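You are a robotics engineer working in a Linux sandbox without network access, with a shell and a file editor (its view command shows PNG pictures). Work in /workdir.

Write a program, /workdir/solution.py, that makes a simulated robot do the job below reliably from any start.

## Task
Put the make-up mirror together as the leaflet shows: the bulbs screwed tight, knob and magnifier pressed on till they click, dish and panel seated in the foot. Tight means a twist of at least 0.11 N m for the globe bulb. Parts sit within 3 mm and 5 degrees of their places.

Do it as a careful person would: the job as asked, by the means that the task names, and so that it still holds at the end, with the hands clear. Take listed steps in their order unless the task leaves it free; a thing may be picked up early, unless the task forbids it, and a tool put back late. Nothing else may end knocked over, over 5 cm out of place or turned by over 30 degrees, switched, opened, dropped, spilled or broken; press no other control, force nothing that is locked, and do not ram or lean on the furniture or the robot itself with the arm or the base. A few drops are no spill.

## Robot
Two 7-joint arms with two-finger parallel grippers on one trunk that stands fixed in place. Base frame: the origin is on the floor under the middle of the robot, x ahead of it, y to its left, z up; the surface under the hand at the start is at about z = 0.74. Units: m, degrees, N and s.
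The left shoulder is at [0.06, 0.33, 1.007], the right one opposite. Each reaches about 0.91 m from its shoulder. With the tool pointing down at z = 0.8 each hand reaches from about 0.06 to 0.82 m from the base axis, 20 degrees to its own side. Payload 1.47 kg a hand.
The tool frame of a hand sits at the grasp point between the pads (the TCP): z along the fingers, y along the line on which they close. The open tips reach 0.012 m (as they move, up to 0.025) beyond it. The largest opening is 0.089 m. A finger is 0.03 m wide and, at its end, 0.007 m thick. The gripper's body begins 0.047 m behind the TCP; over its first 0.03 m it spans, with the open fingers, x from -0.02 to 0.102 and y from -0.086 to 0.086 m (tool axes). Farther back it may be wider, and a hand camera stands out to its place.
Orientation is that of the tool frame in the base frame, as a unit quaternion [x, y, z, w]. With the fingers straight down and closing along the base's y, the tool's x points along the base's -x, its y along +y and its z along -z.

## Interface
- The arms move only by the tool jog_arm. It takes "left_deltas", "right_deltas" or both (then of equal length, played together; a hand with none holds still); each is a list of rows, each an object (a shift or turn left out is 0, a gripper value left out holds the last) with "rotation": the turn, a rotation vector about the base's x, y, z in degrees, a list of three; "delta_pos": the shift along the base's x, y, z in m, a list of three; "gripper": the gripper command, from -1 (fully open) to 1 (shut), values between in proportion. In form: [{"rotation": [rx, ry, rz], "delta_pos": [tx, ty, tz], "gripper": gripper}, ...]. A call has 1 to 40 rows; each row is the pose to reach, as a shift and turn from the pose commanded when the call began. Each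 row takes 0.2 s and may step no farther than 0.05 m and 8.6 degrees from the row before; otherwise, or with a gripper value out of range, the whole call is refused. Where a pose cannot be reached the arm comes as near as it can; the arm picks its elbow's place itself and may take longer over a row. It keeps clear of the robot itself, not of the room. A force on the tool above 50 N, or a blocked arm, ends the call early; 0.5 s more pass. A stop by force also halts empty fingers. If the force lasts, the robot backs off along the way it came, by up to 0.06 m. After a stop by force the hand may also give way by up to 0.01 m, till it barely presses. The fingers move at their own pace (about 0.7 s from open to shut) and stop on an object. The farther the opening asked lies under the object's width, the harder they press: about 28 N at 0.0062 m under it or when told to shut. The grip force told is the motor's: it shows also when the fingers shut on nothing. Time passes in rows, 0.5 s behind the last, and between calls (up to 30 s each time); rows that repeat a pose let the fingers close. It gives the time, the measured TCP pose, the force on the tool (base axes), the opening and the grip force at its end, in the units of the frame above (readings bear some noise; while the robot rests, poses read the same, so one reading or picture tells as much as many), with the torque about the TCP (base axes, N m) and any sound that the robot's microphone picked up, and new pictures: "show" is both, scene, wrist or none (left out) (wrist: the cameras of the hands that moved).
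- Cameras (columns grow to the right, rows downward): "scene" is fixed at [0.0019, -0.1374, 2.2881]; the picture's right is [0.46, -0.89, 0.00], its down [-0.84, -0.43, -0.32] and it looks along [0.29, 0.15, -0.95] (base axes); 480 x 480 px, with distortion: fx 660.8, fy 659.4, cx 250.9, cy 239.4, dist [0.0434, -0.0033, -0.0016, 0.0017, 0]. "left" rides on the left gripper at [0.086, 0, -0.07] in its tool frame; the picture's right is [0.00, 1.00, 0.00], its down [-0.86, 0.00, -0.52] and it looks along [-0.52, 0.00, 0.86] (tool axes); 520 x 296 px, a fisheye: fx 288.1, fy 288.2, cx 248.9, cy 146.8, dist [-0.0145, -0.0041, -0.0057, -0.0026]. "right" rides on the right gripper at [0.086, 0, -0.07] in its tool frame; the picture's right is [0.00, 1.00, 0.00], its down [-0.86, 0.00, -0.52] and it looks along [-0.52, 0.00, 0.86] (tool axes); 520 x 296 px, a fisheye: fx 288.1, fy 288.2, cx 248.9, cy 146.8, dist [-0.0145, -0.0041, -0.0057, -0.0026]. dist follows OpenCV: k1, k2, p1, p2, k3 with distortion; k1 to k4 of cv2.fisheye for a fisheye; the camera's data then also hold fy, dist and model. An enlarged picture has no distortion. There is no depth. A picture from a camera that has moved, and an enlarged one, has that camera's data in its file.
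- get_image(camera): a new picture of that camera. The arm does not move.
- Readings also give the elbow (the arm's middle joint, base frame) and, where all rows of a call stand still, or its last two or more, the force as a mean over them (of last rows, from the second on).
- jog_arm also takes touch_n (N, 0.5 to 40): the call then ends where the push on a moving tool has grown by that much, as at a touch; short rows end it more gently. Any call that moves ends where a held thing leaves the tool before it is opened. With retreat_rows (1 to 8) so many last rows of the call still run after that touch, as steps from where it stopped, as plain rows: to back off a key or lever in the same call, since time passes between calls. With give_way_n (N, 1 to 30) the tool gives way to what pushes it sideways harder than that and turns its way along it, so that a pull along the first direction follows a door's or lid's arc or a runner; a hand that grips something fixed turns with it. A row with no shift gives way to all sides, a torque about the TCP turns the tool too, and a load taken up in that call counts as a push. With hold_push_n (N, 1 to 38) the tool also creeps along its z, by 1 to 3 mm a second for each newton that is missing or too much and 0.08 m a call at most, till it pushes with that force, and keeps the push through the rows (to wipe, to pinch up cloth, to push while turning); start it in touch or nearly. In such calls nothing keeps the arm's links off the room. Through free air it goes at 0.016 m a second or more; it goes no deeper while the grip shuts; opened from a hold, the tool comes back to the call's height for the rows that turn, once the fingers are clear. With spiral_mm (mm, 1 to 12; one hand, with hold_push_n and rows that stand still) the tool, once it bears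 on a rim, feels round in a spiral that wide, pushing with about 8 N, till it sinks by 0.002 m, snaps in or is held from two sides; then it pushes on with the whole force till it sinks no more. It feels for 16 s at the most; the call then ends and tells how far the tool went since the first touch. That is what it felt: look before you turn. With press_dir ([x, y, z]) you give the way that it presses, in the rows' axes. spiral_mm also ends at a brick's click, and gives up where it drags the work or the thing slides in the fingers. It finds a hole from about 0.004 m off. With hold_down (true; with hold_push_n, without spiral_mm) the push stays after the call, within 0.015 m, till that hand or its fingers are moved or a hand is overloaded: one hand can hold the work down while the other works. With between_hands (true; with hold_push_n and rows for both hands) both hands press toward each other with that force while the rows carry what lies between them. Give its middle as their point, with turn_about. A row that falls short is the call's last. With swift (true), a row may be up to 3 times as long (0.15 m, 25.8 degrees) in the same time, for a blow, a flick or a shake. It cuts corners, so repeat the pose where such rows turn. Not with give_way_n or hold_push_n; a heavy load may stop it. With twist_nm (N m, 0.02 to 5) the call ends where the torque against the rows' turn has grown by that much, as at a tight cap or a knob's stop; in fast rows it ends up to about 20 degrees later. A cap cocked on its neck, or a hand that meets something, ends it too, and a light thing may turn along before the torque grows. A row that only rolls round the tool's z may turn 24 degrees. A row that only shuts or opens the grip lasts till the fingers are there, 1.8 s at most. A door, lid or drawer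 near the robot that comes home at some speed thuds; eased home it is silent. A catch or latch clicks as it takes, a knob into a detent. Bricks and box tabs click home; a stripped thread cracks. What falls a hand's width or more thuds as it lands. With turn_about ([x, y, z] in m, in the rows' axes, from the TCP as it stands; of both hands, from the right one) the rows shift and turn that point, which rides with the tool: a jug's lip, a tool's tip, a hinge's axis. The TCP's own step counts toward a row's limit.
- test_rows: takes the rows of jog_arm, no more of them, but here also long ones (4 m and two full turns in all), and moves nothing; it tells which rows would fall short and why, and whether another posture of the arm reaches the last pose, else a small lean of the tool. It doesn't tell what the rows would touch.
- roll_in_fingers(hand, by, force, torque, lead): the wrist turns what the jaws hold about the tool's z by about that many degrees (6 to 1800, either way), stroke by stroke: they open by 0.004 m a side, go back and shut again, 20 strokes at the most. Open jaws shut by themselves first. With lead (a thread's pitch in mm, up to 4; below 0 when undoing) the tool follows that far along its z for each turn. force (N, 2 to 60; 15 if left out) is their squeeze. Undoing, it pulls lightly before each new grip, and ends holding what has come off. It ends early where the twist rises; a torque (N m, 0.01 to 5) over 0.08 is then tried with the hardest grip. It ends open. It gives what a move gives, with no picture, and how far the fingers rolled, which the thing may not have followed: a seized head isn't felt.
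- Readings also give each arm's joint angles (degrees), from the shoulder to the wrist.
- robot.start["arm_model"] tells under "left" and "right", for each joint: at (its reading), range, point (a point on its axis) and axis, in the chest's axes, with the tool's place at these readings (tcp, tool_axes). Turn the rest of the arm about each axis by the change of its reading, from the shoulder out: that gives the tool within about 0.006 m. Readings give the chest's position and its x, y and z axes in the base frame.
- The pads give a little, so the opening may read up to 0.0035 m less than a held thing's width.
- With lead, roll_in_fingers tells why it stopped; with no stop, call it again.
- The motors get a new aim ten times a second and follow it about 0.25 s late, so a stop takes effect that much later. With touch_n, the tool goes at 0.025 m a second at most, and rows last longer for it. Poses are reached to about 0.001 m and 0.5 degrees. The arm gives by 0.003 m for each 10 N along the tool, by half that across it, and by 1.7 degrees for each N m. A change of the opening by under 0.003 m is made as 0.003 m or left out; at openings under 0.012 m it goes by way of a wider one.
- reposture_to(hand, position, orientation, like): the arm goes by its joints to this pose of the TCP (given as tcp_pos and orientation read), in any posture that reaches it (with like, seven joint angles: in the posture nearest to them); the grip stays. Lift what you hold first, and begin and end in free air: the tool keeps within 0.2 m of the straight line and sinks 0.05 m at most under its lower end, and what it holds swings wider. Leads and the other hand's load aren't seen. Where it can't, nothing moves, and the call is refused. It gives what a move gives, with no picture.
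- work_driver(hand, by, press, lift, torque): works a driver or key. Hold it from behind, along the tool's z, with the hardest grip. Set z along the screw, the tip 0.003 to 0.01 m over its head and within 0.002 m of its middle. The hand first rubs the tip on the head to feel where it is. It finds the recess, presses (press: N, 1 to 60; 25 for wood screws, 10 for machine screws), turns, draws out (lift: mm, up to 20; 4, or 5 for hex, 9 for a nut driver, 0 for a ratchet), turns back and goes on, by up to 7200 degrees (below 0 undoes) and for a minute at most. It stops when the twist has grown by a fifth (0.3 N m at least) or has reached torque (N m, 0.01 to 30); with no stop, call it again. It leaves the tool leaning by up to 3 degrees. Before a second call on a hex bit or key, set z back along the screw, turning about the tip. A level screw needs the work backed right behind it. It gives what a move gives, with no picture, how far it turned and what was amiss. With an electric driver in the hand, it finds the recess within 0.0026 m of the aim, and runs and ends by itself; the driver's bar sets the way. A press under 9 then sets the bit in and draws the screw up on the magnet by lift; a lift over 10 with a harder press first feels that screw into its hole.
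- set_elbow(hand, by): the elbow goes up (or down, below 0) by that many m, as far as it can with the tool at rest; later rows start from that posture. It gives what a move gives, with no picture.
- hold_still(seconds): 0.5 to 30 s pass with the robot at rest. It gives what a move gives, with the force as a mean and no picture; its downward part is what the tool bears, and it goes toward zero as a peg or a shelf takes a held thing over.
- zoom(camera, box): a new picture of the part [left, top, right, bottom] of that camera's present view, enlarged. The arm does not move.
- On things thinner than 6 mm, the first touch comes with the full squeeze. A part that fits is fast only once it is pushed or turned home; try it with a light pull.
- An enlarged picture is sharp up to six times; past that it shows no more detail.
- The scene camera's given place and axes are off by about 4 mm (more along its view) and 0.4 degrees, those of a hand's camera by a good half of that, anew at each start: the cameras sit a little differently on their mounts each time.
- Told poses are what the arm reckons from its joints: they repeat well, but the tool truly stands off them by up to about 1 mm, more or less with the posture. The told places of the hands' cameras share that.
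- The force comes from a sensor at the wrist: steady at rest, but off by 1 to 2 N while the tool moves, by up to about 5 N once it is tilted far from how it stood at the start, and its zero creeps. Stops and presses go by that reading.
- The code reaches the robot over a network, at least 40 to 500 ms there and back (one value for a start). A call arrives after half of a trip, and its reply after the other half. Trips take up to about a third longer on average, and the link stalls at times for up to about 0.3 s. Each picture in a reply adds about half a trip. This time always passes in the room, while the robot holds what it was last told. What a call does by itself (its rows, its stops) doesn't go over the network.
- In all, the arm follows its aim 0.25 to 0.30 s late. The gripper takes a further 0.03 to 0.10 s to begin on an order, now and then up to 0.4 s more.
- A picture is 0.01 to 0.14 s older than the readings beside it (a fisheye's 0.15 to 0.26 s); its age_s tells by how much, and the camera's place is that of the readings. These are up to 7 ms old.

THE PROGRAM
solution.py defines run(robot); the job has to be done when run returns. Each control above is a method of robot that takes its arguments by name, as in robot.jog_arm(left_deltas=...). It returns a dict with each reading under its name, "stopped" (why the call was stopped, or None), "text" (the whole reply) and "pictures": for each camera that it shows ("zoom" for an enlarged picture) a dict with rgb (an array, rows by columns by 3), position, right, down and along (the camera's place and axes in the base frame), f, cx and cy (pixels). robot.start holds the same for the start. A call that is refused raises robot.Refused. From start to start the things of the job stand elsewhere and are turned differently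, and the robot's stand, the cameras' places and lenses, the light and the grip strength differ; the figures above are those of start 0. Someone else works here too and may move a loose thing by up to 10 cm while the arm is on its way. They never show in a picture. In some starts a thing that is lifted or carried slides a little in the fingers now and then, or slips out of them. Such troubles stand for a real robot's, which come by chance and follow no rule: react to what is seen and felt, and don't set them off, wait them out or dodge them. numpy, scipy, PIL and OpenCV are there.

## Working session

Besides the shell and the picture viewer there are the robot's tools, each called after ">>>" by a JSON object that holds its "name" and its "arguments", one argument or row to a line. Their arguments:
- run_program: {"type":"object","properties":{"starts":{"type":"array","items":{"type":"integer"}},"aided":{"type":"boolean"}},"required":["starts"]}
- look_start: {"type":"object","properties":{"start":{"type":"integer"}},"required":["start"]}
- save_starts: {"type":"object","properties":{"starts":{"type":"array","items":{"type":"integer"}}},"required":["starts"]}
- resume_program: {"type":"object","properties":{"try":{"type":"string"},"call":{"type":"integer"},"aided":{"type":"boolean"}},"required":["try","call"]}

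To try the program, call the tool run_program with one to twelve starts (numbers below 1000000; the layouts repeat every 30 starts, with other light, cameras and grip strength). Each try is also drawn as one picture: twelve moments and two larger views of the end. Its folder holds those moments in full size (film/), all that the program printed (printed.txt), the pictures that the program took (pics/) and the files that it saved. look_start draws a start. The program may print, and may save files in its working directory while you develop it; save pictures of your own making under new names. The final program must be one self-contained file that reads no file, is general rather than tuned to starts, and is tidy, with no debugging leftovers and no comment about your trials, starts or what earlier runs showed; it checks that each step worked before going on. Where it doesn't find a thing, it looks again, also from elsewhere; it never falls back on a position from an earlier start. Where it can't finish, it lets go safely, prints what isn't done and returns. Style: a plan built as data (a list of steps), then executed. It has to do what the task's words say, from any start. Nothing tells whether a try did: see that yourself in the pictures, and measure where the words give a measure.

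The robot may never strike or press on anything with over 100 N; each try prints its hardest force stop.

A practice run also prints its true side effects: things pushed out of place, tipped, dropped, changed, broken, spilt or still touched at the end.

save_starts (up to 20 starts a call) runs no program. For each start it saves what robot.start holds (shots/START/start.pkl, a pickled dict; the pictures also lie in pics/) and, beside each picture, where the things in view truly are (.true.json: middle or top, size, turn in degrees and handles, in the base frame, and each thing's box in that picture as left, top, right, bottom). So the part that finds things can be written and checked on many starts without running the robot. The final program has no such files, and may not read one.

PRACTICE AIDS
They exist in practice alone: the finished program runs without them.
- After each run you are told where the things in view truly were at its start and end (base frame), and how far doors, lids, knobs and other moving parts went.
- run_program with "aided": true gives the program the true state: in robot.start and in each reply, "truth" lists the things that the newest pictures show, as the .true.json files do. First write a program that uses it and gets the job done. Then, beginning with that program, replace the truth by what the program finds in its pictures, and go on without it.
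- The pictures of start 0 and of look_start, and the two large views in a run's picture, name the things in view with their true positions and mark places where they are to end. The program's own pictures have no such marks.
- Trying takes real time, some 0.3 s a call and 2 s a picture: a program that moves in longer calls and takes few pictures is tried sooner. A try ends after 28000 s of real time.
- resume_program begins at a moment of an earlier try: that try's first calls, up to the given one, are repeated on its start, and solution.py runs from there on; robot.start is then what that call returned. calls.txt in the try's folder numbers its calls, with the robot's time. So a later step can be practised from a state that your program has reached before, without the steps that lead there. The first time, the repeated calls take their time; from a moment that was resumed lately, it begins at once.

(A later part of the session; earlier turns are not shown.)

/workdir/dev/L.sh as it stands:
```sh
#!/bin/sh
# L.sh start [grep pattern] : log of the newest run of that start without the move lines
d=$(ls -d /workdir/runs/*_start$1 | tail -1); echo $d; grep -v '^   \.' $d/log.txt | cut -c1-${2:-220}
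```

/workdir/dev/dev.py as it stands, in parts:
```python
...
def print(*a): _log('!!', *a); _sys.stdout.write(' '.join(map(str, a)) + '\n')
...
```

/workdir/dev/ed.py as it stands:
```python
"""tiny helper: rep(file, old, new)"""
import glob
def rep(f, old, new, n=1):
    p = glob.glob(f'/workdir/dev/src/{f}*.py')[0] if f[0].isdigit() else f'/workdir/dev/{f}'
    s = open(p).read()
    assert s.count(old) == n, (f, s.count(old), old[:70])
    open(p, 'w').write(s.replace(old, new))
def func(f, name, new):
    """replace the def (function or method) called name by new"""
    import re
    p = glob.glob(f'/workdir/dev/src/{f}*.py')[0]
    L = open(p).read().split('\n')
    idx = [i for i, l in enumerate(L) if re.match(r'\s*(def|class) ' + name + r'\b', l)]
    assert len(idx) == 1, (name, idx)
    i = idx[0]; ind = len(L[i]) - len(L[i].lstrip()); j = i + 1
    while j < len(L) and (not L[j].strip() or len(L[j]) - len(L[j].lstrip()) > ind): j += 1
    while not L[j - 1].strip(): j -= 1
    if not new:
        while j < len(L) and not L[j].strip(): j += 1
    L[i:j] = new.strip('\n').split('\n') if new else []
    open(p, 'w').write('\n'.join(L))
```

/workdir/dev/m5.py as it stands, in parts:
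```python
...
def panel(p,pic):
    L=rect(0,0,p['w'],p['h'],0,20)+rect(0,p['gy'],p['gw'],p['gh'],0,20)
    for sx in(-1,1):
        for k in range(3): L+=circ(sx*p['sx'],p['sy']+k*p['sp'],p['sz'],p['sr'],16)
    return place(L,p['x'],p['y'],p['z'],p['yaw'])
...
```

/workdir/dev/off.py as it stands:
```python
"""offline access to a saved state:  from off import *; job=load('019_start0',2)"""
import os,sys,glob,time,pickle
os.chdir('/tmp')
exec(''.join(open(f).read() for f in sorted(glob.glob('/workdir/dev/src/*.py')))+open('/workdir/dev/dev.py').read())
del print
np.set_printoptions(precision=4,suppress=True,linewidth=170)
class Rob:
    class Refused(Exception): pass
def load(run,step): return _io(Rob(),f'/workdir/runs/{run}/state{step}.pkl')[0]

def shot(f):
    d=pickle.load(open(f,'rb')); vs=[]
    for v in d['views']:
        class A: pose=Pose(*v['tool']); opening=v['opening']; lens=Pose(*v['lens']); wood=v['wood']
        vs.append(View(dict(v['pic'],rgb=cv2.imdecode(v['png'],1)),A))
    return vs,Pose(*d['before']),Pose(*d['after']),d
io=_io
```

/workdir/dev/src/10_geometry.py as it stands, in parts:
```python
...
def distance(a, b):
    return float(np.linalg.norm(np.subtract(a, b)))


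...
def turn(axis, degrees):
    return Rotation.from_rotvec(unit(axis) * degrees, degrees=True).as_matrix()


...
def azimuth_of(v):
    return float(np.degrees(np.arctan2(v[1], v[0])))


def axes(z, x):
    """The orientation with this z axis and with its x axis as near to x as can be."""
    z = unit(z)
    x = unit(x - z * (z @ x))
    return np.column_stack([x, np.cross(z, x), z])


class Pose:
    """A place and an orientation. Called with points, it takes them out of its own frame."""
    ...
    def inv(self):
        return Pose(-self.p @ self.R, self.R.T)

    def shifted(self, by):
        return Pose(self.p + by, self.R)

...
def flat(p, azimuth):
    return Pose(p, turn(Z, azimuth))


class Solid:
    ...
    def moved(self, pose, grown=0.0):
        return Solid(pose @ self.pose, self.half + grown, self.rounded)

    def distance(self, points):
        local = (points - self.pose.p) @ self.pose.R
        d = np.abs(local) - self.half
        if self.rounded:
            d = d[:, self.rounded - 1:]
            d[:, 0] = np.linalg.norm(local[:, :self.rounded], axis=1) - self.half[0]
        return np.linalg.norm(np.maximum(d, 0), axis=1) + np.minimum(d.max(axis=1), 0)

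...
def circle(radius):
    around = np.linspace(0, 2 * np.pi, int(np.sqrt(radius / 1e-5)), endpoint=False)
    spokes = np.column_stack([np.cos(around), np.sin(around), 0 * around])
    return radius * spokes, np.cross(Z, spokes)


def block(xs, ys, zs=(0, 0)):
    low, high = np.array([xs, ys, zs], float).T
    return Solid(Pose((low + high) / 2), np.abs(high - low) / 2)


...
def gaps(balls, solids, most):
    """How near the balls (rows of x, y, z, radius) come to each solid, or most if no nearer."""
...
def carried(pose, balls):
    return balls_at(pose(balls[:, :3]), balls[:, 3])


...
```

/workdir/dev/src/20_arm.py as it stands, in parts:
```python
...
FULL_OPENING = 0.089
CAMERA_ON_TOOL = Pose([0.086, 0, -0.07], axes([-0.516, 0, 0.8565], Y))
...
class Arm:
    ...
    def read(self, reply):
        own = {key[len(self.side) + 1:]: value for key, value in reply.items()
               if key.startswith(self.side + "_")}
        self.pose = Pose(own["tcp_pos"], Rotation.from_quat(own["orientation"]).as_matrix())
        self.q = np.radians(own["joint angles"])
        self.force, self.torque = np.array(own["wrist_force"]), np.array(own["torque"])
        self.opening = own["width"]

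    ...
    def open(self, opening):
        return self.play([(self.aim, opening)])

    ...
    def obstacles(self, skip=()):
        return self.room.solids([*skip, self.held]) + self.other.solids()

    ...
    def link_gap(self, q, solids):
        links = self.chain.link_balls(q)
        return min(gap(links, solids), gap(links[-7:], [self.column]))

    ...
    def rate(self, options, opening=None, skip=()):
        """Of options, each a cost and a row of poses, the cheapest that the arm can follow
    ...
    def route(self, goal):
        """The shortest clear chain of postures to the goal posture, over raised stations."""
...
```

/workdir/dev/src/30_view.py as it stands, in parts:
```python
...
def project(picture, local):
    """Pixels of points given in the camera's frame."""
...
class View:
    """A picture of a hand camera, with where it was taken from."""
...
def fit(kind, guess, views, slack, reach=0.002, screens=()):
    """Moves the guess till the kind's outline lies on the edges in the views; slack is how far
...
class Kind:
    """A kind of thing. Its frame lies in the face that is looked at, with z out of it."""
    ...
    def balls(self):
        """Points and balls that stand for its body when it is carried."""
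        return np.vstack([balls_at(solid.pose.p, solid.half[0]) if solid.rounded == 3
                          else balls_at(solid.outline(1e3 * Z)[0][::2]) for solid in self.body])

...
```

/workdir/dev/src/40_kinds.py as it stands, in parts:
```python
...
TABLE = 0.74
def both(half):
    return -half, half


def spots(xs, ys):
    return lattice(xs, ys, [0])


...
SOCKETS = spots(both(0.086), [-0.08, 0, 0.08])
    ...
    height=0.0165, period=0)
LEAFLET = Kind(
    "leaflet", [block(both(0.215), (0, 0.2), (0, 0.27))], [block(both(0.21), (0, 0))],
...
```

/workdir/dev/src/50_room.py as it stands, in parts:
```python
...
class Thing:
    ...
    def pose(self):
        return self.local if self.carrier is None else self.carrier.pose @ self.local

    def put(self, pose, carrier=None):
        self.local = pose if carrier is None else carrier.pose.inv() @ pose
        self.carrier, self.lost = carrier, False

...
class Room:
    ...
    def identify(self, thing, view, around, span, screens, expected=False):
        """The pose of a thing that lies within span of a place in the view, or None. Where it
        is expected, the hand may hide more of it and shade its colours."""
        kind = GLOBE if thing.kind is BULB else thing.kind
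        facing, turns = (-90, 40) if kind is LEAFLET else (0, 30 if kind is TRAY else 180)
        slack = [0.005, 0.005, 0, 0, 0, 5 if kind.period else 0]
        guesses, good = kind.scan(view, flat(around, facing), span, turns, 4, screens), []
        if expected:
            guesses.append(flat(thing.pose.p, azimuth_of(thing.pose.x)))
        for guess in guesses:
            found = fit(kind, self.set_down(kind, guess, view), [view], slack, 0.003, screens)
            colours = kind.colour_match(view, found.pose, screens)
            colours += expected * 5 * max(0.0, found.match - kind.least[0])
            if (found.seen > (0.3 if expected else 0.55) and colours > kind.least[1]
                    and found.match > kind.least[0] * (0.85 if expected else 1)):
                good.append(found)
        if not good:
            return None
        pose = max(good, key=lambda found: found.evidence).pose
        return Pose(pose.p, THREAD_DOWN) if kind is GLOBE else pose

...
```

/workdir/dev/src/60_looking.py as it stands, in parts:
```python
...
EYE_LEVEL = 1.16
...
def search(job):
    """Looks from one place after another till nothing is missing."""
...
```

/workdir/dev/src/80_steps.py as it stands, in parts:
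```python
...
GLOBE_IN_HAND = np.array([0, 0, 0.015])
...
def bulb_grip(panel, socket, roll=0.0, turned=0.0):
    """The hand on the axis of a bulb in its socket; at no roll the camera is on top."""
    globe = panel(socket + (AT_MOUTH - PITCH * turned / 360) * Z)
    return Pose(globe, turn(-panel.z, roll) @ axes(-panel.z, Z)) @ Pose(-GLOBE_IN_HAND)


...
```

```bash
cd /workdir/dev; ./L.sh 5 260
```

```text
/workdir/runs/029_start5
== step 0 find the parts at call 0 0s real 0
  stock 3s wall -0.575 panel [0.515 0.266 0.788] -73 leaflet [0.736 -0.044 0.740] -103
  look  #21 knob [0.4193 -0.2818 0.7610] d [0.4 -0.2 0.0] rot [0.00 0.00 1.00] m [0.55 0.55] seen [1.00]
  look  #22 bulb [0.4653 -0.2467 0.7605] d [-0.1 0.3 -0.0] rot [0.76 -0.63 -0.15] m [0.76 0.76 0.76 0.74 0.86 0.86] seen [1.00]
  look  #23 bulb [0.5557 -0.4034 0.7565] d [2.0 0.1 0.0] rot [0.47 -0.80 -0.36] m [0.40 0.59 0.59 0.46 0.43 0.45] seen [0.80]
  look  #24 bulb [0.4159 -0.3869 0.7565] d [1.8 -1.0 0.0] rot [-0.89 0.36 -0.29] m [0.32 0.64 0.64 0.59 0.71 0.66] seen [1.00]
  stock 17s wall -0.575 tray [0.497 -0.226 0.757] -0 foot [0.482 -0.005 0.774] 20 knob [0.419 -0.282 0.761] -0 bulb [0.435 -0.154 0.780] -180 bulb [0.497 -0.154 0.780] -180 bulb [0.465 -0.247 0.760] -39 bulb [0.559 -0.154 0.780] -180 bulb [0.556 -0.403 0.757] 
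  stock 0s wall -0.575
  stock 2s wall -0.575
  stock 2s wall -0.583
  stock 2s wall -0.583
  stock 0s wall -0.583
  look  #44 dish [0.6453 -0.1956 0.7640] d [-1.2 1.0 -0.0] rot [-0.0 0.0 -1.1] m [0.55 0.57] seen [0.77]
  stock 2s wall -0.583 dish [0.645 -0.196 0.764] -33
  stock 0s wall -0.583
  stock 0s wall -0.583
!! find the parts: not found: magnifier
  look  #55 knob [0.4194 -0.2815 0.7610] d [0.4 0.2 0.0] rot [-0.00 -0.00 1.00] m [0.62 0.62] seen [1.00]
  look  #56 bulb [0.4653 -0.2464 0.7605] d [-0.2 0.4 -0.0] rot [0.76 -0.65 0.03] m [0.74 0.74 0.74 0.75 0.85 0.85] seen [1.00]
  look  #57 bulb [0.4161 -0.3865 0.7565] d [1.0 -0.6 0.0] rot [-0.90 0.37 -0.24] m [0.71 0.71 0.71 0.64 0.76 0.40] seen [1.00]
  look  #58 bulb [0.4984 -0.3781 0.7565] d [1.2 -0.3 -0.0] rot [-0.93 0.23 -0.30] m [0.73 0.73 0.73 0.68 0.68 0.48] seen [1.00]
  stock 7s wall -0.583 knob [0.419 -0.281 0.761] -0 bulb [0.465 -0.246 0.760] -41 bulb [0.416 -0.387 0.757] 158 bulb [0.498 -0.378 0.756] 166
  look  #62 dish [0.6458 -0.1959 0.7640] d [-0.1 0.7 -0.0] rot [-0.0 -0.0 -3.1] m [0.45 0.41] seen [1.00]
  stock 2s wall -0.583 dish [0.646 -0.196 0.764] -32
  stock 0s wall -0.583
  look  #69 magnifier [0.5530 -0.4099 0.7540] d [0.5 0.6 0.0] rot [-0.00 -0.00 1.00] m [0.82 0.82] seen [1.00]
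  stock 1s wall -0.583 magnifier [0.553 -0.410 0.754] -0
== step 1 stand the foot facing the robot at call 69 106s real 104
  look  #74 foot [0.4820 -0.0051 0.7740] d [0.4 0.2 0.0] rot [-0.0 0.0 0.3] m [0.92 0.92] seen [0.95]
  look  #77 foot [0.4819 -0.0048 0.7740] d [-0.1 0.3 0.0] rot [0.0 -0.0 0.0] m [0.87 0.87] seen [0.88]
  look  #89 foot [0.6236 0.0278 0.7740] d [1.9 -0.2 0.0] rot [-0.0 -0.0 0.3] m [0.94 0.94] seen [0.85]
== step 2 put the knob on its shaft at call 90 158s real 143
  rate aim_camera 96 options cost 0.5 0.3s [-0.12 -0.37 -0.92] [-0.71 -0.62 0.34]
  look  #94 bulb [0.4657 -0.2467 0.7605] d [0.3 -0.3 -0.0] rot [0.76 -0.65 0.03] m [0.74 0.74 0.74 0.89 0.85 0.57] seen [1.00]
  look  #95 knob [0.4195 -0.2818 0.7610] d [0.1 -0.3 -0.0] rot [0.00 0.00 1.00] m [0.80 0.80] seen [1.00]
  rate take 1080 options cost 1.8 1.1s [0.00 0.00 -1.00] [0.97 -0.26 0.00]
  look  #100 knob [0.4202 -0.2819 0.7610] d [0.6 -0.1 0.0] rot [-0.00 0.00 1.00] m [0.65 0.65] seen [1.00]
  measure  #107 knob [0.4198 -0.2824 0.8263] d [-0.2 0.8 0.1] rot [-0.01 0.00 1.00] m [0.91 0.91 0.91 0.83 0.84 0.91] seen [0.79]
  look  #110 foot [0.6236 0.0259 0.7740] d [-0.1 -1.9 0.0] rot [0.0 0.0 -0.3] m [0.97 0.97] seen [0.94]
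  measure  #111 knob [0.5946 -0.0083 0.8281] d [0.2 -0.1 -0.1] rot [-0.00 -0.00 1.00] m [0.91 0.91 0.91 0.91 0.91 0.91] seen [0.79]
  insert knob lead 0.008 short 1.4 lateral [0.4 0.5 0.0] calls 3
  look  #118 foot [0.6235 0.0258 0.7740] d [-0.1 -0.0 -0.0] rot [-0.0 -0.0 0.0] m [0.96 0.96] seen [0.95]
  confirm  #119 knob [0.5935 -0.0102 0.7950] d [0.0 0.0 0.0] rot [0.00 0.00 1.00] m [0.86 0.86] seen [1.00]
== step 3 press the knob till it clicks at call 119 203s real 182
== step 4 seat the dish at call 129 224s real 200
  rate aim_camera 96 options cost 0.6 0.2s [0.22 -0.52 -0.83] [-0.13 -0.86 0.50]
  look  #133 dish [0.6457 -0.1962 0.7640] d [-0.1 -0.3 0.0] rot [0.0 0.0 0.3] m [0.58 0.36 0.60] seen [0.92]
  rate take 90 options cost inf 0.0s
  rate take 90 options cost inf 0.0s
  rate take 90 options cost inf 0.0s
  rate take 90 options cost inf 0.0s
!! seat the dish: there is no room to grip the dish
  rate aim_camera 96 options cost 0.6 0.2s [0.57 -0.37 -0.73] [0.44 -0.62 0.65]
  look  #138 dish [0.6466 -0.1960 0.7640] d [0.8 0.2 0.0] rot [0.0 0.0 -0.6] m [0.65 0.62] seen [0.73]
  rate take 90 options cost inf 0.0s
  rate take 90 options cost inf 0.0s
  rate take 90 options cost inf 0.0s
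  rate take 90 options cost inf 0.0s
!! seat the dish: there is no room to grip the dish
  rate aim_camera 96 options cost 0.7 0.2s [0.72 0.00 -0.69] [0.69 0.00 0.72]
  look  #143 dish [0.6472 -0.1961 0.7640] d [0.6 -0.1 -0.0] rot [0.0 0.0 0.4] m [0.81 0.81] seen [0.71]
  rate take 90 options cost inf 0.0s
  rate take 90 options cost inf 0.0s
  rate take 90 options cost inf 0.0s
  rate take 90 options cost inf 0.0s
!! seat the dish: there is no room to grip the dish
  rate aim_camera 96 options cost 0.6 0.2s [0.91 -0.00 -0.41] [0.41 0.00 0.91]
  look  #148 dish [0.6474 -0.1954 0.7640] d [0.3 0.7 0.0] rot [0.0 -0.0 0.2] m [0.79 0.79] seen [0.71]
  rate take 90 options cost inf 0.0s
  rate take 90 options cost inf 0.0s
  rate take 90 options cost inf 0.0s
  rate take 90 options cost inf 0.0s
!! seat the dish: there is no room to grip the dish
  rate aim_camera 96 options cost 0.7 0.2s [0.76 -0.40 -0.51] [0.15 -0.66 0.73]
  look  #153 dish [0.6466 -0.1958 0.7640] d [-0.8 -0.4 0.0] rot [-0.0 -0.0 -0.1] m [0.74 0.73] seen [0.75]
  rate take 90 options cost inf 0.0s
  rate take 90 options cost inf 0.0s
  rate take 90 options cost inf 0.0s
  rate take 90 options cost inf 0.0s
!! seat the dish: there is no room to grip the dish
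  rate aim_camera 96 options cost 1.0 0.1s [0.57 0.37 -0.73] [0.44 0.62 0.65]
  look  #159 dish [0.6474 -0.1955 0.7640] d [0.7 0.3 -0.0] rot [-0.0 0.0 -0.4] m [0.69 0.70] seen [0.90]
  rate take 90 options cost inf 0.0s
  rate take 90 options cost inf 0.0s
  rate take 90 options cost inf 0.0s
  rate take 90 options cost inf 0.0s
!! seat the dish: there is no room to grip the dish
  rate aim_camera 96 options cost 0.3 0.1s [0.49 0.52 -0.70] [-0.30 0.86 0.42]
  look  #164 dish [0.6469 -0.1954 0.7640] d [-0.5 0.1 0.0] rot [0.0 -0.0 0.2] m [0.69 0.69] seen [0.82]
  rate take 90 options cost inf 0.0s
  rate take 90 options cost inf 0.0s
  rate take 90 options cost inf 0.0s
  rate take 90 options cost inf 0.0s
!! seat the dish: there is no room to grip the dish
  rate aim_camera 96 options cost 0.7 0.1s [0.76 0.40 -0.51] [0.15 0.66 0.73]
  look  #169 dish [0.6468 -0.1950 0.7640] d [-0.0 0.4 -0.0] rot [0.0 0.0 0.3] m [0.71 0.72] seen [0.92]
  rate take 90 options cost inf 0.0s
  rate take 90 options cost inf 0.0s
  rate take 90 options cost inf 0.0s
  rate take 90 options cost inf 0.0s
!! seat the dish: there is no room to grip the dish
!! Not done: seat the dish; seat the panel; steady the mirror; screw in bulb 1; screw in bulb 2; screw in bulb 3; screw in bulb 4; screw in bulb 5; screw in bulb 6; put the magnifier on its peg; press the magnifier till it clicks
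== end 172 calls 284s real 253
```

```bash
cd /workdir; ls shots | head -30; python3 - <<'EOF'
import json,glob
for s in (0,5,9,16):
    for f in glob.glob(f'/workdir/shots/{s}/pics/*scene*.true.json')+glob.glob(f'/workdir/shots/{s}/*scene*.true.json'):
        d=json.load(open(f))
        for t in (d if isinstance(d,list) else d.get('things',d)):
            if 'leaflet' in json.dumps(t): print(s,t)
EOF
ls runs/029_start5/film | head -20
```

```text
0
1
10
11
12
13
14
15
16
17
18
19
2
3
4
5
6
7
8
9
0 {'name': 'mirror leaflet', 'centre': [0.73, 0.202, 0.873], 'size': [0.42, 0.193, 0.265], 'yaw': -85.0, 'tilt': 0, 'foot_top_z': [0.74, 1.005], 'box': [179, 27, 366, 192]}
5 {'name': 'mirror leaflet', 'centre': [0.834, -0.016, 0.873], 'size': [0.42, 0.193, 0.265], 'yaw': -103.0, 'tilt': 0, 'foot_top_z': [0.74, 1.005], 'box': [74, 144, 209, 307]}
9 {'name': 'mirror leaflet', 'centre': [0.708, 0.012, 0.873], 'size': [0.42, 0.193, 0.265], 'yaw': -83.0, 'tilt': 0, 'foot_top_z': [0.74, 1.005], 'box': [223, 135, 329, 208]}
16 {'name': 'mirror leaflet', 'centre': [0.745, 0.048, 0.873], 'size': [0.42, 0.193, 0.265], 'yaw': -80.0, 'tilt': 0, 'foot_top_z': [0.74, 1.005], 'box': [201, 69, 378, 201]}
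00_0s.png
01_21s.png
02_38s.png
03_61s.png
04_78s.png
05_95s.png
06_126s.png
07_151s.png
08_181s.png
09_215s.png
10_254s.png
11_284s.png
```

View /workdir/runs/029_start5/film.png

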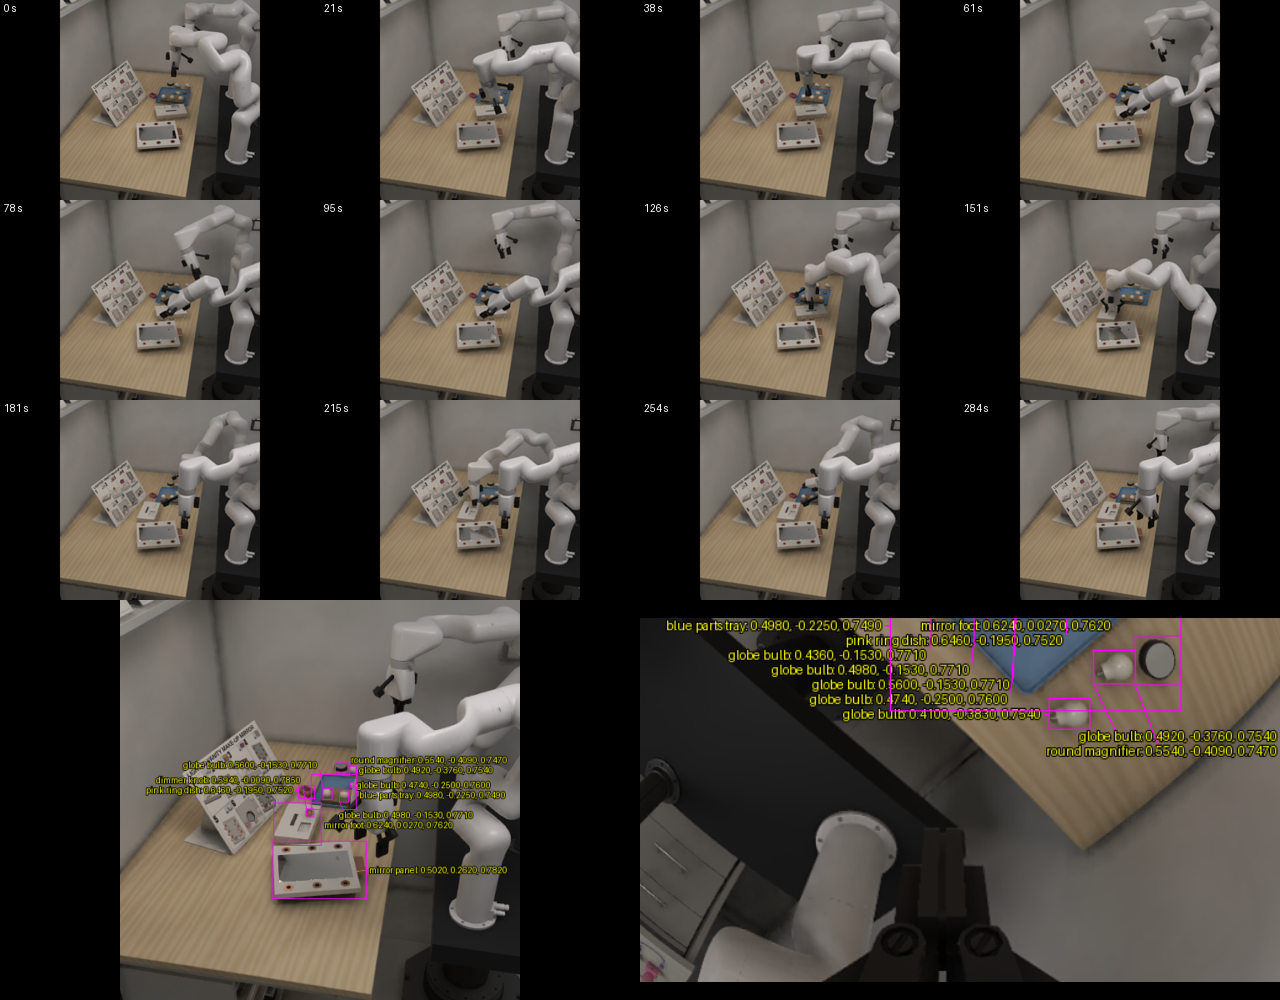

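```bash
cd /workdir/dev; ls ../runs/029_start5/pics | head -12; cat > t18.py <<'EOF'
from off import *
import json
job=load('029_start5',1); L=job.room.leaflet.pose
print(L.p,azimuth_of(L.x))
fs=sorted(glob.glob('/workdir/runs/029_start5/pics/*left*.png'))[:6]+sorted(glob.glob('/workdir/runs/029_start5/pics/*right*.png'))[:9]
out=[]
for f in fs:
    try: d=json.load(open(f[:-4]+'.json'))
    except Exception as e: continue
    im=cv2.imread(f); arm=job.left if 'left' in f else job.right
    cam=Pose(d['position'],axes(d['along'],np.array(d['right'])))@arm.lens
    if 'f' not in d: d['f']=d['fx']
    ok=False
    for lean,col in ((20,(0,0,255)),(25,(0,255,0)),(30,(255,0,0))):
        for s in (-1,1):
            P=L(np.array([[s*.21,t*np.sin(np.radians(lean)),t*np.cos(np.radians(lean))] for t in np.linspace(0,.297,15)]))
            px=project(d,cam.inv()(P))
            for p in px:
                if 0<p[0]<520 and 0<p[1]<296: ok=True
                cv2.circle(im,(int(p[0]),int(p[1])),1,col,-1)
    if ok: out.append(im)
print(len(out))
out=out[:4]
while len(out)%2: out.append(out[0]*0)
cv2.imwrite('/workdir/dev/m.png',np.vstack([np.hstack(out[i:i+2]) for i in range(0,len(out),2)]))
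EOF
python3 t18.py
```

```text
000_left.json
000_left.png
000_right.json
000_right.png
000_scene.json
000_scene.png
005_zoom.json
005_zoom.png
008_zoom.json
008_zoom.png
009_zoom.json
009_zoom.png
[ 0.7355 -0.0439  0.74  ] -102.73579827473972
12
```

View /workdir/dev/m.png

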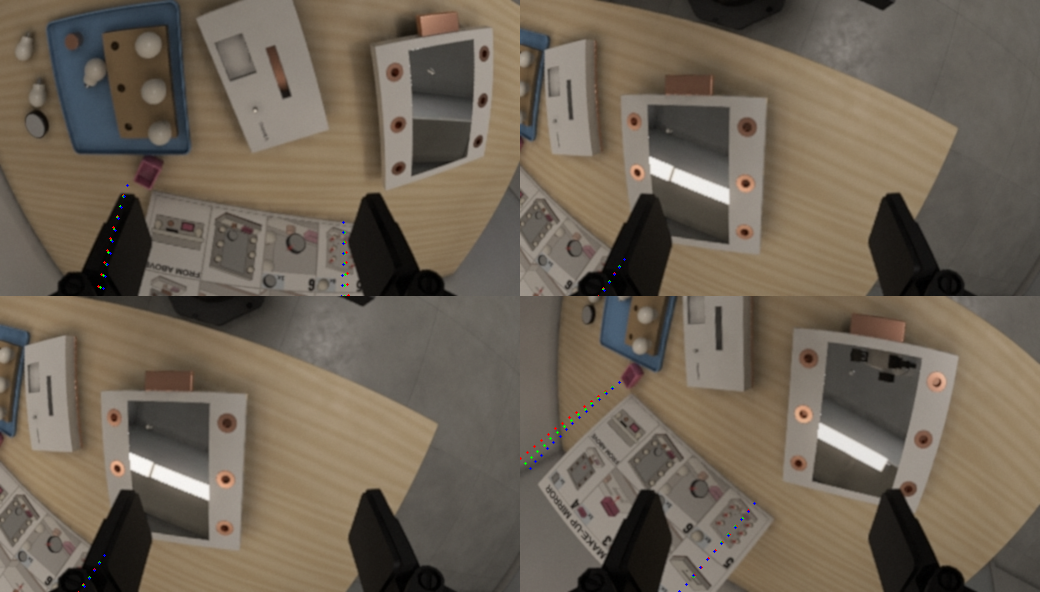

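```bash
cd /workdir/dev; cat > t19.py <<'EOF'
from off import *
import json,re
def truth(s):
    for f in glob.glob(f'/workdir/shots/{s}/**/*.true.json',recursive=True):
        d=json.load(open(f))
        for t in (d if isinstance(d,list) else d.get('things',d)):
            if 'leaflet' in t['name']: return flat([*t['centre'][:2],TABLE],t['yaw'])@Pose([0,-t['size'][1]/2,0])
if __name__=='__main__':
  for f in sorted(glob.glob('/workdir/runs/02[789]*/log.txt')):
    s=int(re.search(r'start(\d+)',f)[1]); m=re.search(r'leaflet \[(\S+) (\S+) \S+\] (\S+)',open(f).read()); T=truth(s)
    if m and T: print(f[14:26],np.round(1000*T.inv()([float(m[1]),float(m[2]),TABLE])[:2]),round(float(m[3])-azimuth_of(T.x)))
    else: print(f[14:26],bool(m),bool(T))
EOF
python3 t19.py
```

```text
027_start1/l [7. 7.] 0
027_start2/l [7. 6.] 0
027_start3/l [4. 5.] 0
027_start4/l [85.  4.] 0
027_start5/l [45.  6.] 0
027_start6/l [28.  2.] 0
028_start10/ True False
028_start11/ True False
028_start12/ True False
028_start13/ [10.  5.] -1
028_start2/l [-6.  5.] 0
028_start3/l [4. 4.] 0
028_start5/l [49.  7.] 0
028_start7/l True False
028_start8/l [5. 1.] 0
028_start9/l [-3.  4.] 0
029_start10/ True False
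029_start13/ [10.  5.] 0
029_start14/ True False
029_start15/ [-1.  4.] -1
029_start16/ [20.  4.] 0
029_start17/ [7. 2.] 0
029_start18/ True False
029_start19/ True False
029_start3/l [8. 4.] 0
029_start5/l [49.  7.] 0
029_start7/l True False
```

```bash
cd /workdir/dev; cat > t18.py <<'EOF'
from t19 import *
out=[]
for run,s in (('029_start5',5),('027_start4',4),('029_start16',16)):
  job=load(run,1); L=truth(s)
  fs=sorted(glob.glob(f'/workdir/runs/{run}/pics/*left*.png')+glob.glob(f'/workdir/runs/{run}/pics/*right*.png'))[2:12]
  c=[]
  for f in fs:
    d=json.load(open(f[:-4]+'.json'))
    im=cv2.imread(f); arm=job.left if 'left' in f else job.right
    cam=Pose(d['position'],axes(d['along'],np.array(d['right'])))@arm.lens
    if 'f' not in d: d['f']=d['fx']
    n=0; im=cv2.resize(im,None,fx=1.5,fy=1.5)
    for lean,col in ((20,(0,0,255)),(28,(0,255,0)),(36,(255,0,0))):
        for sd in (-1,1):
            P=L(np.array([[sd*.21,.004+t*np.sin(np.radians(lean)),t*np.cos(np.radians(lean))] for t in np.linspace(0,.297,12)]))
            px=(project(d,cam.inv()(P))+.5)*1.5-.5
            for p in px:
                if 0<p[0]<780 and 0<p[1]<444: n+=1
                cv2.circle(im,(int(p[0]),int(p[1])),1,col,-1)
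    c.append((n,f,im))
  c.sort(key=lambda x:-x[0]); print([x[:2] for x in c[:2]]); out+=[x[2] for x in c[:2]]
cv2.imwrite('/workdir/dev/m.png',np.vstack([np.hstack(out[i:i+2]) for i in range(0,len(out),2)]))
EOF
python3 t18.py
```

```text
[(59, '/workdir/runs/029_start5/pics/033_left.png'), (57, '/workdir/runs/029_start5/pics/053_right.png')]
[(60, '/workdir/runs/027_start4/pics/032_left.png'), (34, '/workdir/runs/027_start4/pics/035_right.png')]
[(50, '/workdir/runs/029_start16/pics/1043_right.png'), (34, '/workdir/runs/029_start16/pics/022_right.png')]
```

View /workdir/dev/m.png

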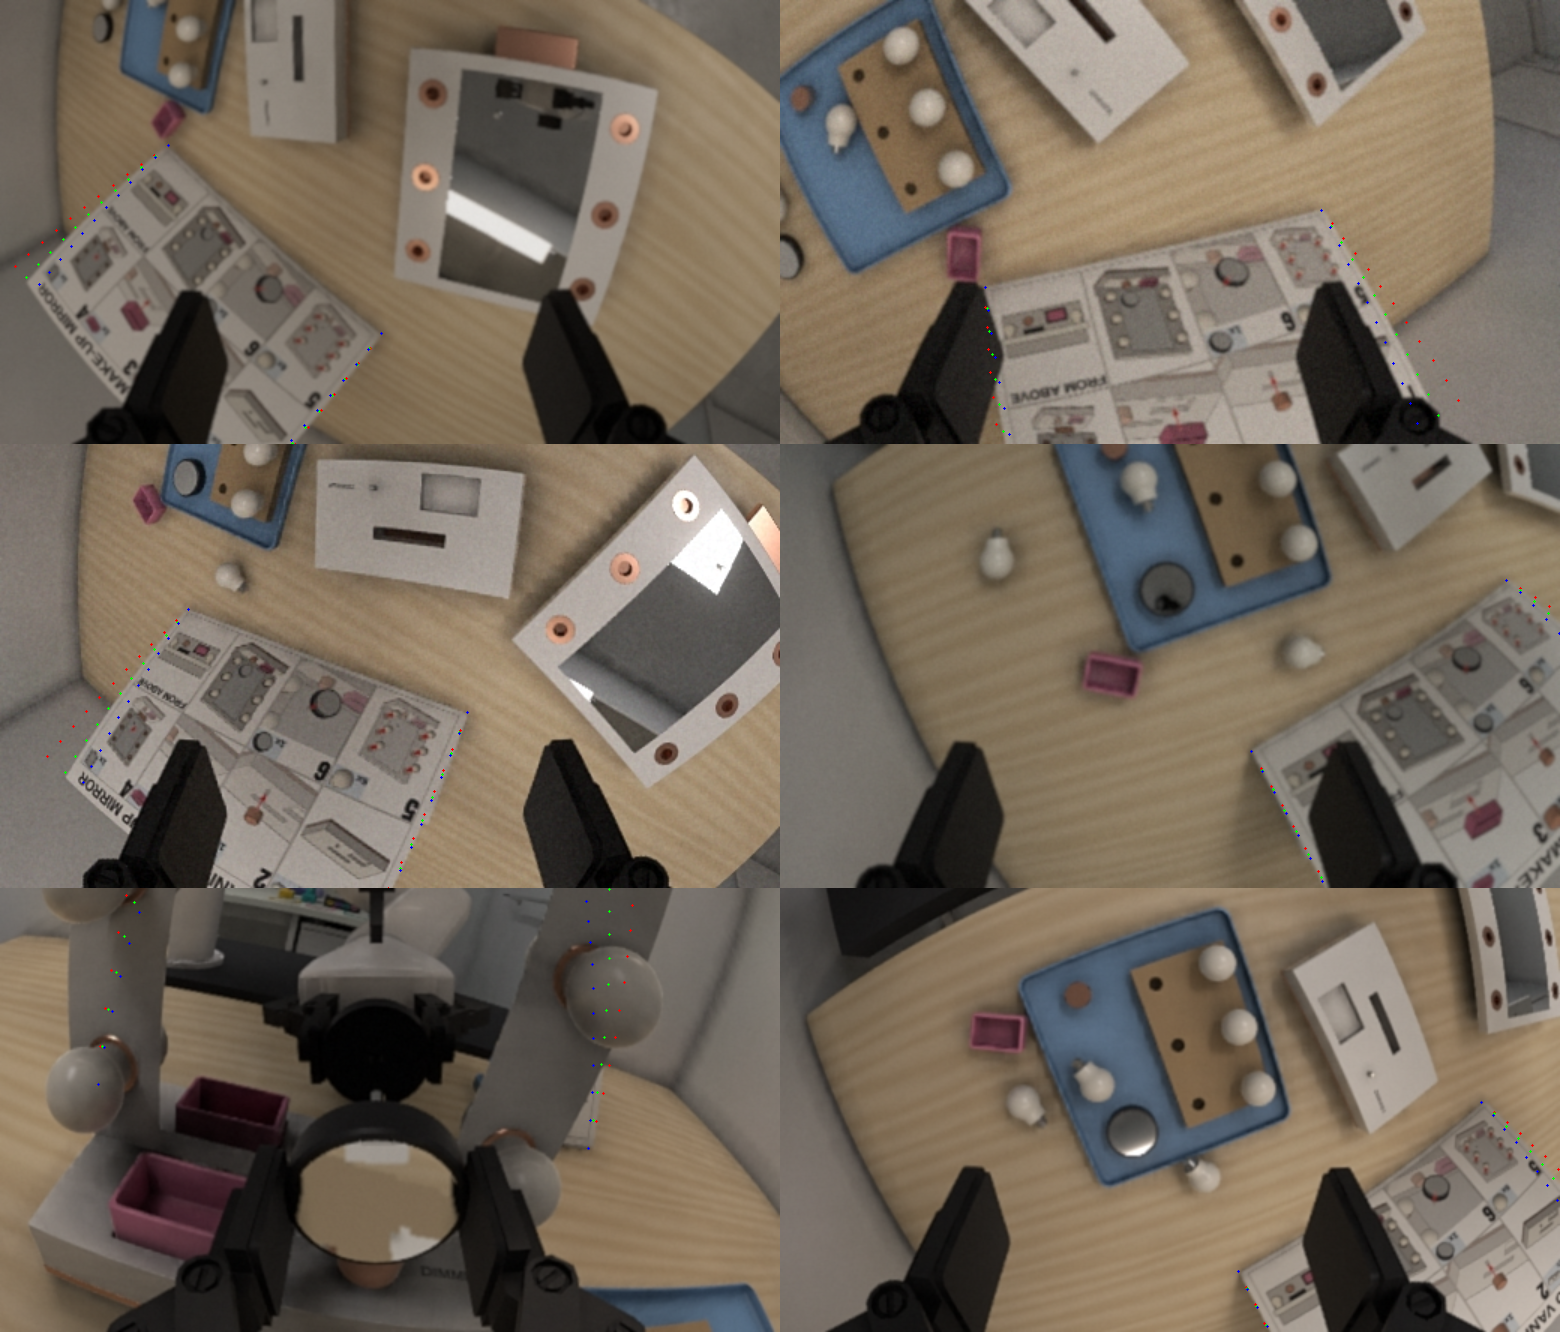

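```bash
cd /workdir/dev; python3 - <<'EOF'
from ed import *
s=open('src/40_kinds.py').read()
i=s.index('LEAFLET = Kind(')
s=s[:i]+'''LEANING = Pose(R=turn(X, -28))
LEAFLET = Kind(
    "leaflet", [block(both(0.216), (0.001, 0.19), (0, 0.3)).moved(LEANING)],
    [block(both(0.21), (0, 0)),
     *[block((x, x), (0, 0), (0, 0.15)).moved(LEANING) for x in both(0.21)]],
    [("white", 0.5, spots(np.linspace(-0.2, 0.2, 21), [0.007, 0.014])),
     ("wood", 0.3, spots(np.linspace(-0.2, 0.2, 21), [-0.012, -0.024])),
     ("wood", 0.2, spots([-0.245, -0.225, 0.225, 0.245], [-0.005, 0.008]))],
    cell=0.004, least=(0.6, 0.85))
'''
open('src/40_kinds.py','w').write(s)
rep('50','''        if expected:
            guesses.append(''','''        if kind is LEAFLET:     # only its sides tell where along its lower edge it stands
            guesses = [guess @ Pose(by * X) for guess in guesses[:2]
                       for by in np.arange(-0.096, 0.1, 0.008)]
        if expected:
            guesses.append(''')
EOF
cat > t20.py <<'EOF'
from t19 import *
def views(run,job,n=14):
    fs=sorted(glob.glob(f'/workdir/runs/{run}/pics/*left*.png')+glob.glob(f'/workdir/runs/{run}/pics/*right*.png'),key=lambda f:int(f.split('/')[-1].split('_')[0]))[2:]
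    for f in fs[:n]:
        d=json.load(open(f[:-4]+'.json')); arm=job.left if 'left' in f else job.right
        if 'f' not in d: d['f']=d['fx']
        d['rgb']=cv2.imread(f)[...,::-1]
        class A: pose=Pose(d['position'],axes(d['along'],np.array(d['right'])))@CAMERA_ON_TOOL.inv(); opening=FULL_OPENING; lens=arm.lens; wood=arm.wood
        if abs(d['position'][2]-EYE_LEVEL)<0.01: yield f,View(d,A)
if __name__=='__main__':
 for run in sys.argv[1:]:
    s=int(run.split('start')[1]); job=load(run,1); T=truth(s) or job.room.leaflet.pose; last=None
    for f,v in views(run,job,8):
        if last is not None and distance(last,v.camera.p)<0.002: continue
        last=v.camera.p
        ray=v.camera.z; tgt=v.camera.p+ray*(TABLE-v.camera.p[2])/ray[2]
        t=time.time(); del _last[:]
        p=job.room.identify(job.room.leaflet,v,tgt,(0.42,0.3),[])
        if p:
            F=fit(LEAFLET,p,[v],[.001,.001,0,0,0,1],0.002)
            print(run,f[-13:],'T' if truth(s) else '-',np.round(1000*T.inv()(p.p)[:2]),round(azimuth_of(p.x)-azimuth_of(T.x)),f'seen {F.seen:.2f} m {F.match:.2f} ev {F.evidence:.0f} {time.time()-t:.1f}s')
        else: print(run,f[-13:],'   none')
EOF
sed -i 's/^from off import \*/from off import *\nfrom off import _last/' t20.py; sed -i '1a from off import _last' t20.py; python3 t20.py 029_start5 027_start4 027_start6 029_start16 029_start13 029_start10 029_start14 029_start18 029_start19 029_start7
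```

```text
029_start5 /010_left.png    none
029_start5 023_right.png    none
029_start5 /033_left.png T [-1.  5.] 0 seen 1.00 m 0.87 ev 31 1.0s
029_start5 036_right.png T [1. 2.] 0 seen 0.93 m 0.92 ev 32 1.0s
029_start5 041_right.png T [-84.   4.] 0 seen 0.56 m 0.72 ev 11 1.0s
029_start5 045_right.png    none
027_start4 /011_left.png T [-15.   5.] 0 seen 0.66 m 0.60 ev 7 1.0s
027_start4 024_right.png    none
027_start4 /032_left.png T [-1.  4.] -1 seen 1.00 m 0.83 ev 28 1.0s
027_start4 035_right.png T [1. 2.] 0 seen 0.90 m 0.87 ev 27 1.0s
027_start6 /024_left.png    none
027_start6 037_right.png T [-1.  6.] 1 seen 0.74 m 0.85 ev 22 1.0s
027_start6 /047_left.png T [8. 3.] 0 seen 1.00 m 0.84 ev 28 1.0s
027_start6 051_right.png T [-0.  4.] 0 seen 0.93 m 0.87 ev 28 1.0s
027_start6 058_right.png T [28.  6.] 0 seen 0.60 m 0.77 ev 14 1.0s
029_start16 /010_left.png T [113.   4.] 0 seen 0.59 m 0.92 ev 20 1.0s
029_start16 022_right.png T [-0.  5.] 1 seen 0.74 m 0.85 ev 22 1.0s
029_start13 /010_left.png T [-1.  5.] -1 seen 0.77 m 0.73 ev 16 1.0s
029_start13 022_right.png T [23.  4.] -1 seen 0.67 m 0.79 ev 17 1.0s
029_start10 /010_left.png    none
029_start10 022_right.png    none
029_start10 /031_left.png - [21. -1.] 0 seen 1.00 m 0.87 ev 31 1.0s
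029_start10 034_right.png - [60. -0.] 0 seen 0.60 m 0.66 ev 9 1.0s
029_start10 039_right.png - [97.  0.] 0 seen 0.56 m 0.71 ev 11 1.0s
029_start10 043_right.png    none
029_start14 /010_left.png    none
029_start14 022_right.png    none
029_start14 /033_left.png - [1. 1.] 1 seen 1.00 m 0.78 ev 24 1.0s
029_start18 /010_left.png    none
029_start18 022_right.png    none
029_start18 /030_left.png - [-2. -1.] 0 seen 0.96 m 0.93 ev 34 1.0s
029_start18 033_right.png - [-5. -4.] 1 seen 0.86 m 0.93 ev 30 1.0s
029_start19 /010_left.png - [59.  0.] 0 seen 0.58 m 0.82 ev 15 1.0s
029_start19 022_right.png    none
029_start7 /010_left.png    none
029_start7 022_right.png    none
029_start7 /033_left.png - [-11.  -0.] 0 seen 0.82 m 0.91 ev 27 1.1s
029_start7 037_right.png - [-28.   1.] 0 seen 0.67 m 0.78 ev 16 1.0s
029_start7 043_right.png    none
029_start7 047_right.png    none
```

```bash
cd /workdir/dev; python3 - <<'EOF'
from ed import *
rep('40','cell=0.004, least=(0.6, 0.85))','cell=0.004, least=(0.72, 0.85))')
rep('40','block(both(0.216), (0.001','block(both(0.222), (0.001')
rep('50','''            if (found.seen > (0.3 if expected else 0.55) and colours''','''            if (found.seen > (0.3 if expected else 0.7 if kind is LEAFLET else 0.55) and colours''')
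EOF
grep -n '^   \.' ../runs/029_start7/log.txt | sed -n '/\.19[0-9] \|\.20[0-9] /p' | cut -c1-200
cat > t21.py <<'EOF'
from off import *
import re
def setup(run,step,call):
    job=load(run,step); arm=job.right; room=job.room
    L=[l for l in open(f'/workdir/runs/{run}/log.txt') if l.startswith('   .') and int(l.split()[0][1:])<=call and l.split()[2]=='r']
    q=np.radians([float(x) for x in re.findall(r'\[([^\]]*)\]',[l for l in L if l.split()[3]=='rep'][-1])[2].split()])
    arm.q=q; arm.pose=arm.chain.pose(q); arm.opening=0.033
    return job
if __name__=='__main__':
  for run,call in (('029_start7',211),('029_start14',190)):
    job=setup(run,7,call); arm=job.right; room=job.room; panel=room.panel; socket=SOCKETS[2]
    bulb=min(room.bulbs,key=lambda b:distance(b.pose.p,arm.pose.p)); bulb.put(arm.pose@Pose(GLOBE_IN_HAND),arm); arm.held=bulb
    def options():
        for roll in range(0, 360, 15):
            grips = [bulb_grip(panel.pose, socket, roll + more) @ Pose(GLOBE_IN_HAND) @ bulb.local.inv() for more in (0, 45, 90)]
            yield 1 - grips[1].x[2], [grips[0].shifted(0.025 * panel.pose.z), *grips]
    c,poses,q=arm.rate(options())
    print(run,c,np.degrees(arm.q).round(),np.degrees(q).round(),arm.pose.p,poses[0].p,poses[0].x)
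    solids,hand=arm.obstacles(),arm.balls()
    for s in np.linspace(0,1,11):
        qq=arm.q+s*(q-arm.q); P=arm.chain.pose(qq); g=gaps(carried(P,hand),solids,0.05)
        print(f'{s:.1f}',P.p,P.z,P.x,round(g.min(),3),g.argmin(),len(solids),round(arm.link_gap(qq,solids),3))
    t=time.time()
    try: r=arm.route(q); print([arm.chain.pose(x).p for x in r])
    except NoRoom as e: print(e)
    print(time.time()-t)
EOF
python3 t21.py
```

```text
167:   .190 299s l jog [0.5615 0.1555 1.0058] w0.0180 F [-0.3 0.2 0.2] Tz0.03 j7 112 
168:   .191 300s l jog [0.5616 0.1555 1.0058] w0.0180 F [-0.8 0.6 3.4] Tz0.04 j7 112 
169:   .192 301s l jog [0.5608 0.1555 1.0058] w0.0180 F [0.3 0.1 4.3] Tz0.02 j7 112 
171:   .193 302s r rep [0.4157 0.0428 0.9589] w0.0428 F [0.5 0.9 0.9] Tz-0.01 [35 -5 22 145 -126 43 -157] 
173:   .196 306s r rep [0.4102 0.1160 1.0019] w0.0428 F [0.3 0.4 0.4] Tz-0.02 [35 1 20 121 -22 33 -106] 
177:   .199 310s r rep [0.5271 -0.1034 0.9198] w0.0428 F [0.1 -0.1 0.5] Tz-0.02 [25 12 1 110 -1 58 -124] 
178:   .200 312s r rep [0.5973 -0.0338 0.8600] w0.0428 F [0.1 -0.2 0.4] Tz-0.02 [29 34 0 88 0 58 -121] 
179:   .201 314s r jog [0.5970 -0.0337 0.8599] w0.0468 F [0.2 -0.1 0.2] Tz-0.03 j7 -121 
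180:   .202 318s r jog [0.5968 -0.0328 0.8245] w0.0468 F [0.2 -0.1 0.5] Tz-0.03 j7 -121 {'touch_n': 5}
182:   .205 320s r jog [0.5968 -0.0327 0.8248] w0.0468 F [0.0 0.2 0.2] Tz-0.03 j7 -121 
183:   .206 324s r jog [0.5975 -0.0321 0.7935] w0.0468 F [0.3 0.3 0.3] Tz-0.03 j7 -120 {'touch_n': 5}
184:   .207 325s r jog [0.5975 -0.0320 0.7939] w0.0328 F [0.2 0.3 0.3] Tz-0.03 j7 -120 
185:   .208 327s r jog [0.5976 -0.0321 0.8130] w0.0328 F [0.1 -0.2 0.2] Tz-0.03 j7 -120 
186:   .209 328s r jog [0.5966 -0.0336 0.8593] w0.0328 F [-0.3 0.2 0.0] Tz-0.03 j7 -121 
029_start7 1.4811078809055993 [  29.   34.    0.   88.    0.   58. -121.] [  71.   42.    0.   89. -103.   76.   72.] [ 0.5978 -0.0317  0.8578] [0.4819 0.2413 0.9753] [-0.0047  0.866   0.5   ]
0.0 [ 0.5978 -0.0317  0.8578] [-0.0001 -0.0001 -1.    ] [-0.8662  0.4996  0.    ] 0.024 9 79 0.06
0.1 [ 0.5839 -0.0241  0.849 ] [ 0.0518 -0.1505 -0.9872] [-0.7657  0.6286 -0.136 ] -0.001 9 79 0.06
0.2 [ 0.5749 -0.0157  0.8456] [ 0.1386 -0.283  -0.949 ] [-0.6275  0.7163 -0.3053] -0.034 9 79 0.06
0.3 [ 0.5699 -0.0043  0.8477] [ 0.2542 -0.3874 -0.8862] [-0.4479  0.7649 -0.4629] -0.037 9 79 0.047
0.4 [0.5674 0.0118 0.8551] [ 0.3901 -0.4552 -0.8004] [-0.2355  0.791  -0.5647] -0.028 9 79 0.026
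0.5 [0.5656 0.0342 0.8673] [ 0.5355 -0.4809 -0.6943] [-0.0155  0.8163 -0.5774] -0.02 9 79 0.019
0.6 [0.562  0.0636 0.8838] [ 0.6787 -0.4616 -0.5713] [ 0.1729  0.8564 -0.4865] -0.015 9 79 0.04
0.7 [0.5542 0.1    0.9039] [ 0.8075 -0.398  -0.4354] [ 0.2868  0.9099 -0.2998] -0.021 9 79 0.06
0.8 [0.5397 0.1428 0.9265] [ 0.9104 -0.294  -0.2912] [ 0.2939  0.9548 -0.0451] -0.017 9 79 0.06
0.9 [0.5162 0.1906 0.9507] [ 0.9772 -0.1569 -0.1433] [0.1878 0.9534 0.2363] -0.009 9 79 0.06
1.0 [0.4819 0.2413 0.9753] [1.     0.0035 0.0033] [-0.0047  0.866   0.5   ] 0.022 9 79 0.057
there is no clear way for the right arm
0.628042459487915
029_start14 1.4180753039059288 [  27.   34.   -0.   87.   -0.   59. -138.] [  72.   37.    0.   97. -103.   77.   75.] [ 0.6097 -0.0495  0.8637] [0.4715 0.2165 0.9763] [0.0028 0.866  0.5   ]
0.0 [ 0.6097 -0.0495  0.8637] [ 0.0001  0.     -1.    ] [-0.9661  0.2583 -0.0001] 0.027 9 79 0.06
0.1 [ 0.5918 -0.0416  0.8542] [ 0.0428 -0.1564 -0.9868] [-0.8922  0.4384 -0.1082] -0.0 9 79 0.06
0.2 [ 0.579  -0.0336  0.8503] [ 0.1229 -0.2958 -0.9473] [-0.769   0.5751 -0.2793] -0.041 9 79 0.045
0.3 [ 0.5707 -0.0231  0.8521] [ 0.2345 -0.4069 -0.8828] [-0.5899  0.6623 -0.462 ] -0.042 9 79 0.03
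0.4 [ 0.5655 -0.0081  0.8593] [ 0.3692 -0.4806 -0.7954] [-0.3612  0.7144 -0.5993] -0.039 9 79 0.01
0.5 [0.5614 0.0131 0.8714] [ 0.5161 -0.5101 -0.6881] [-0.1096  0.7574 -0.6437] -0.021 9 79 0.005
0.6 [0.5561 0.0413 0.8877] [ 0.6626 -0.492  -0.5647] [ 0.1187  0.8134 -0.5695] -0.02 9 79 0.031
0.7 [0.547  0.0767 0.9074] [ 0.796  -0.4266 -0.4294] [ 0.2694  0.8849 -0.3799] -0.017 9 79 0.06
0.8 [0.5313 0.1189 0.9295] [ 0.9036 -0.3178 -0.2872] [ 0.3001  0.9481 -0.1051] -0.02 9 79 0.06
0.9 [0.5069 0.1662 0.9528] [ 0.9745 -0.173  -0.1428] [0.2002 0.9578 0.2062] -0.009 9 79 0.06
1.0 [0.4715 0.2165 0.9763] [ 1.     -0.0026 -0.0011] [0.0028 0.866  0.5   ] 0.022 9 79 0.056
there is no clear way for the right arm
0.6548020839691162
```

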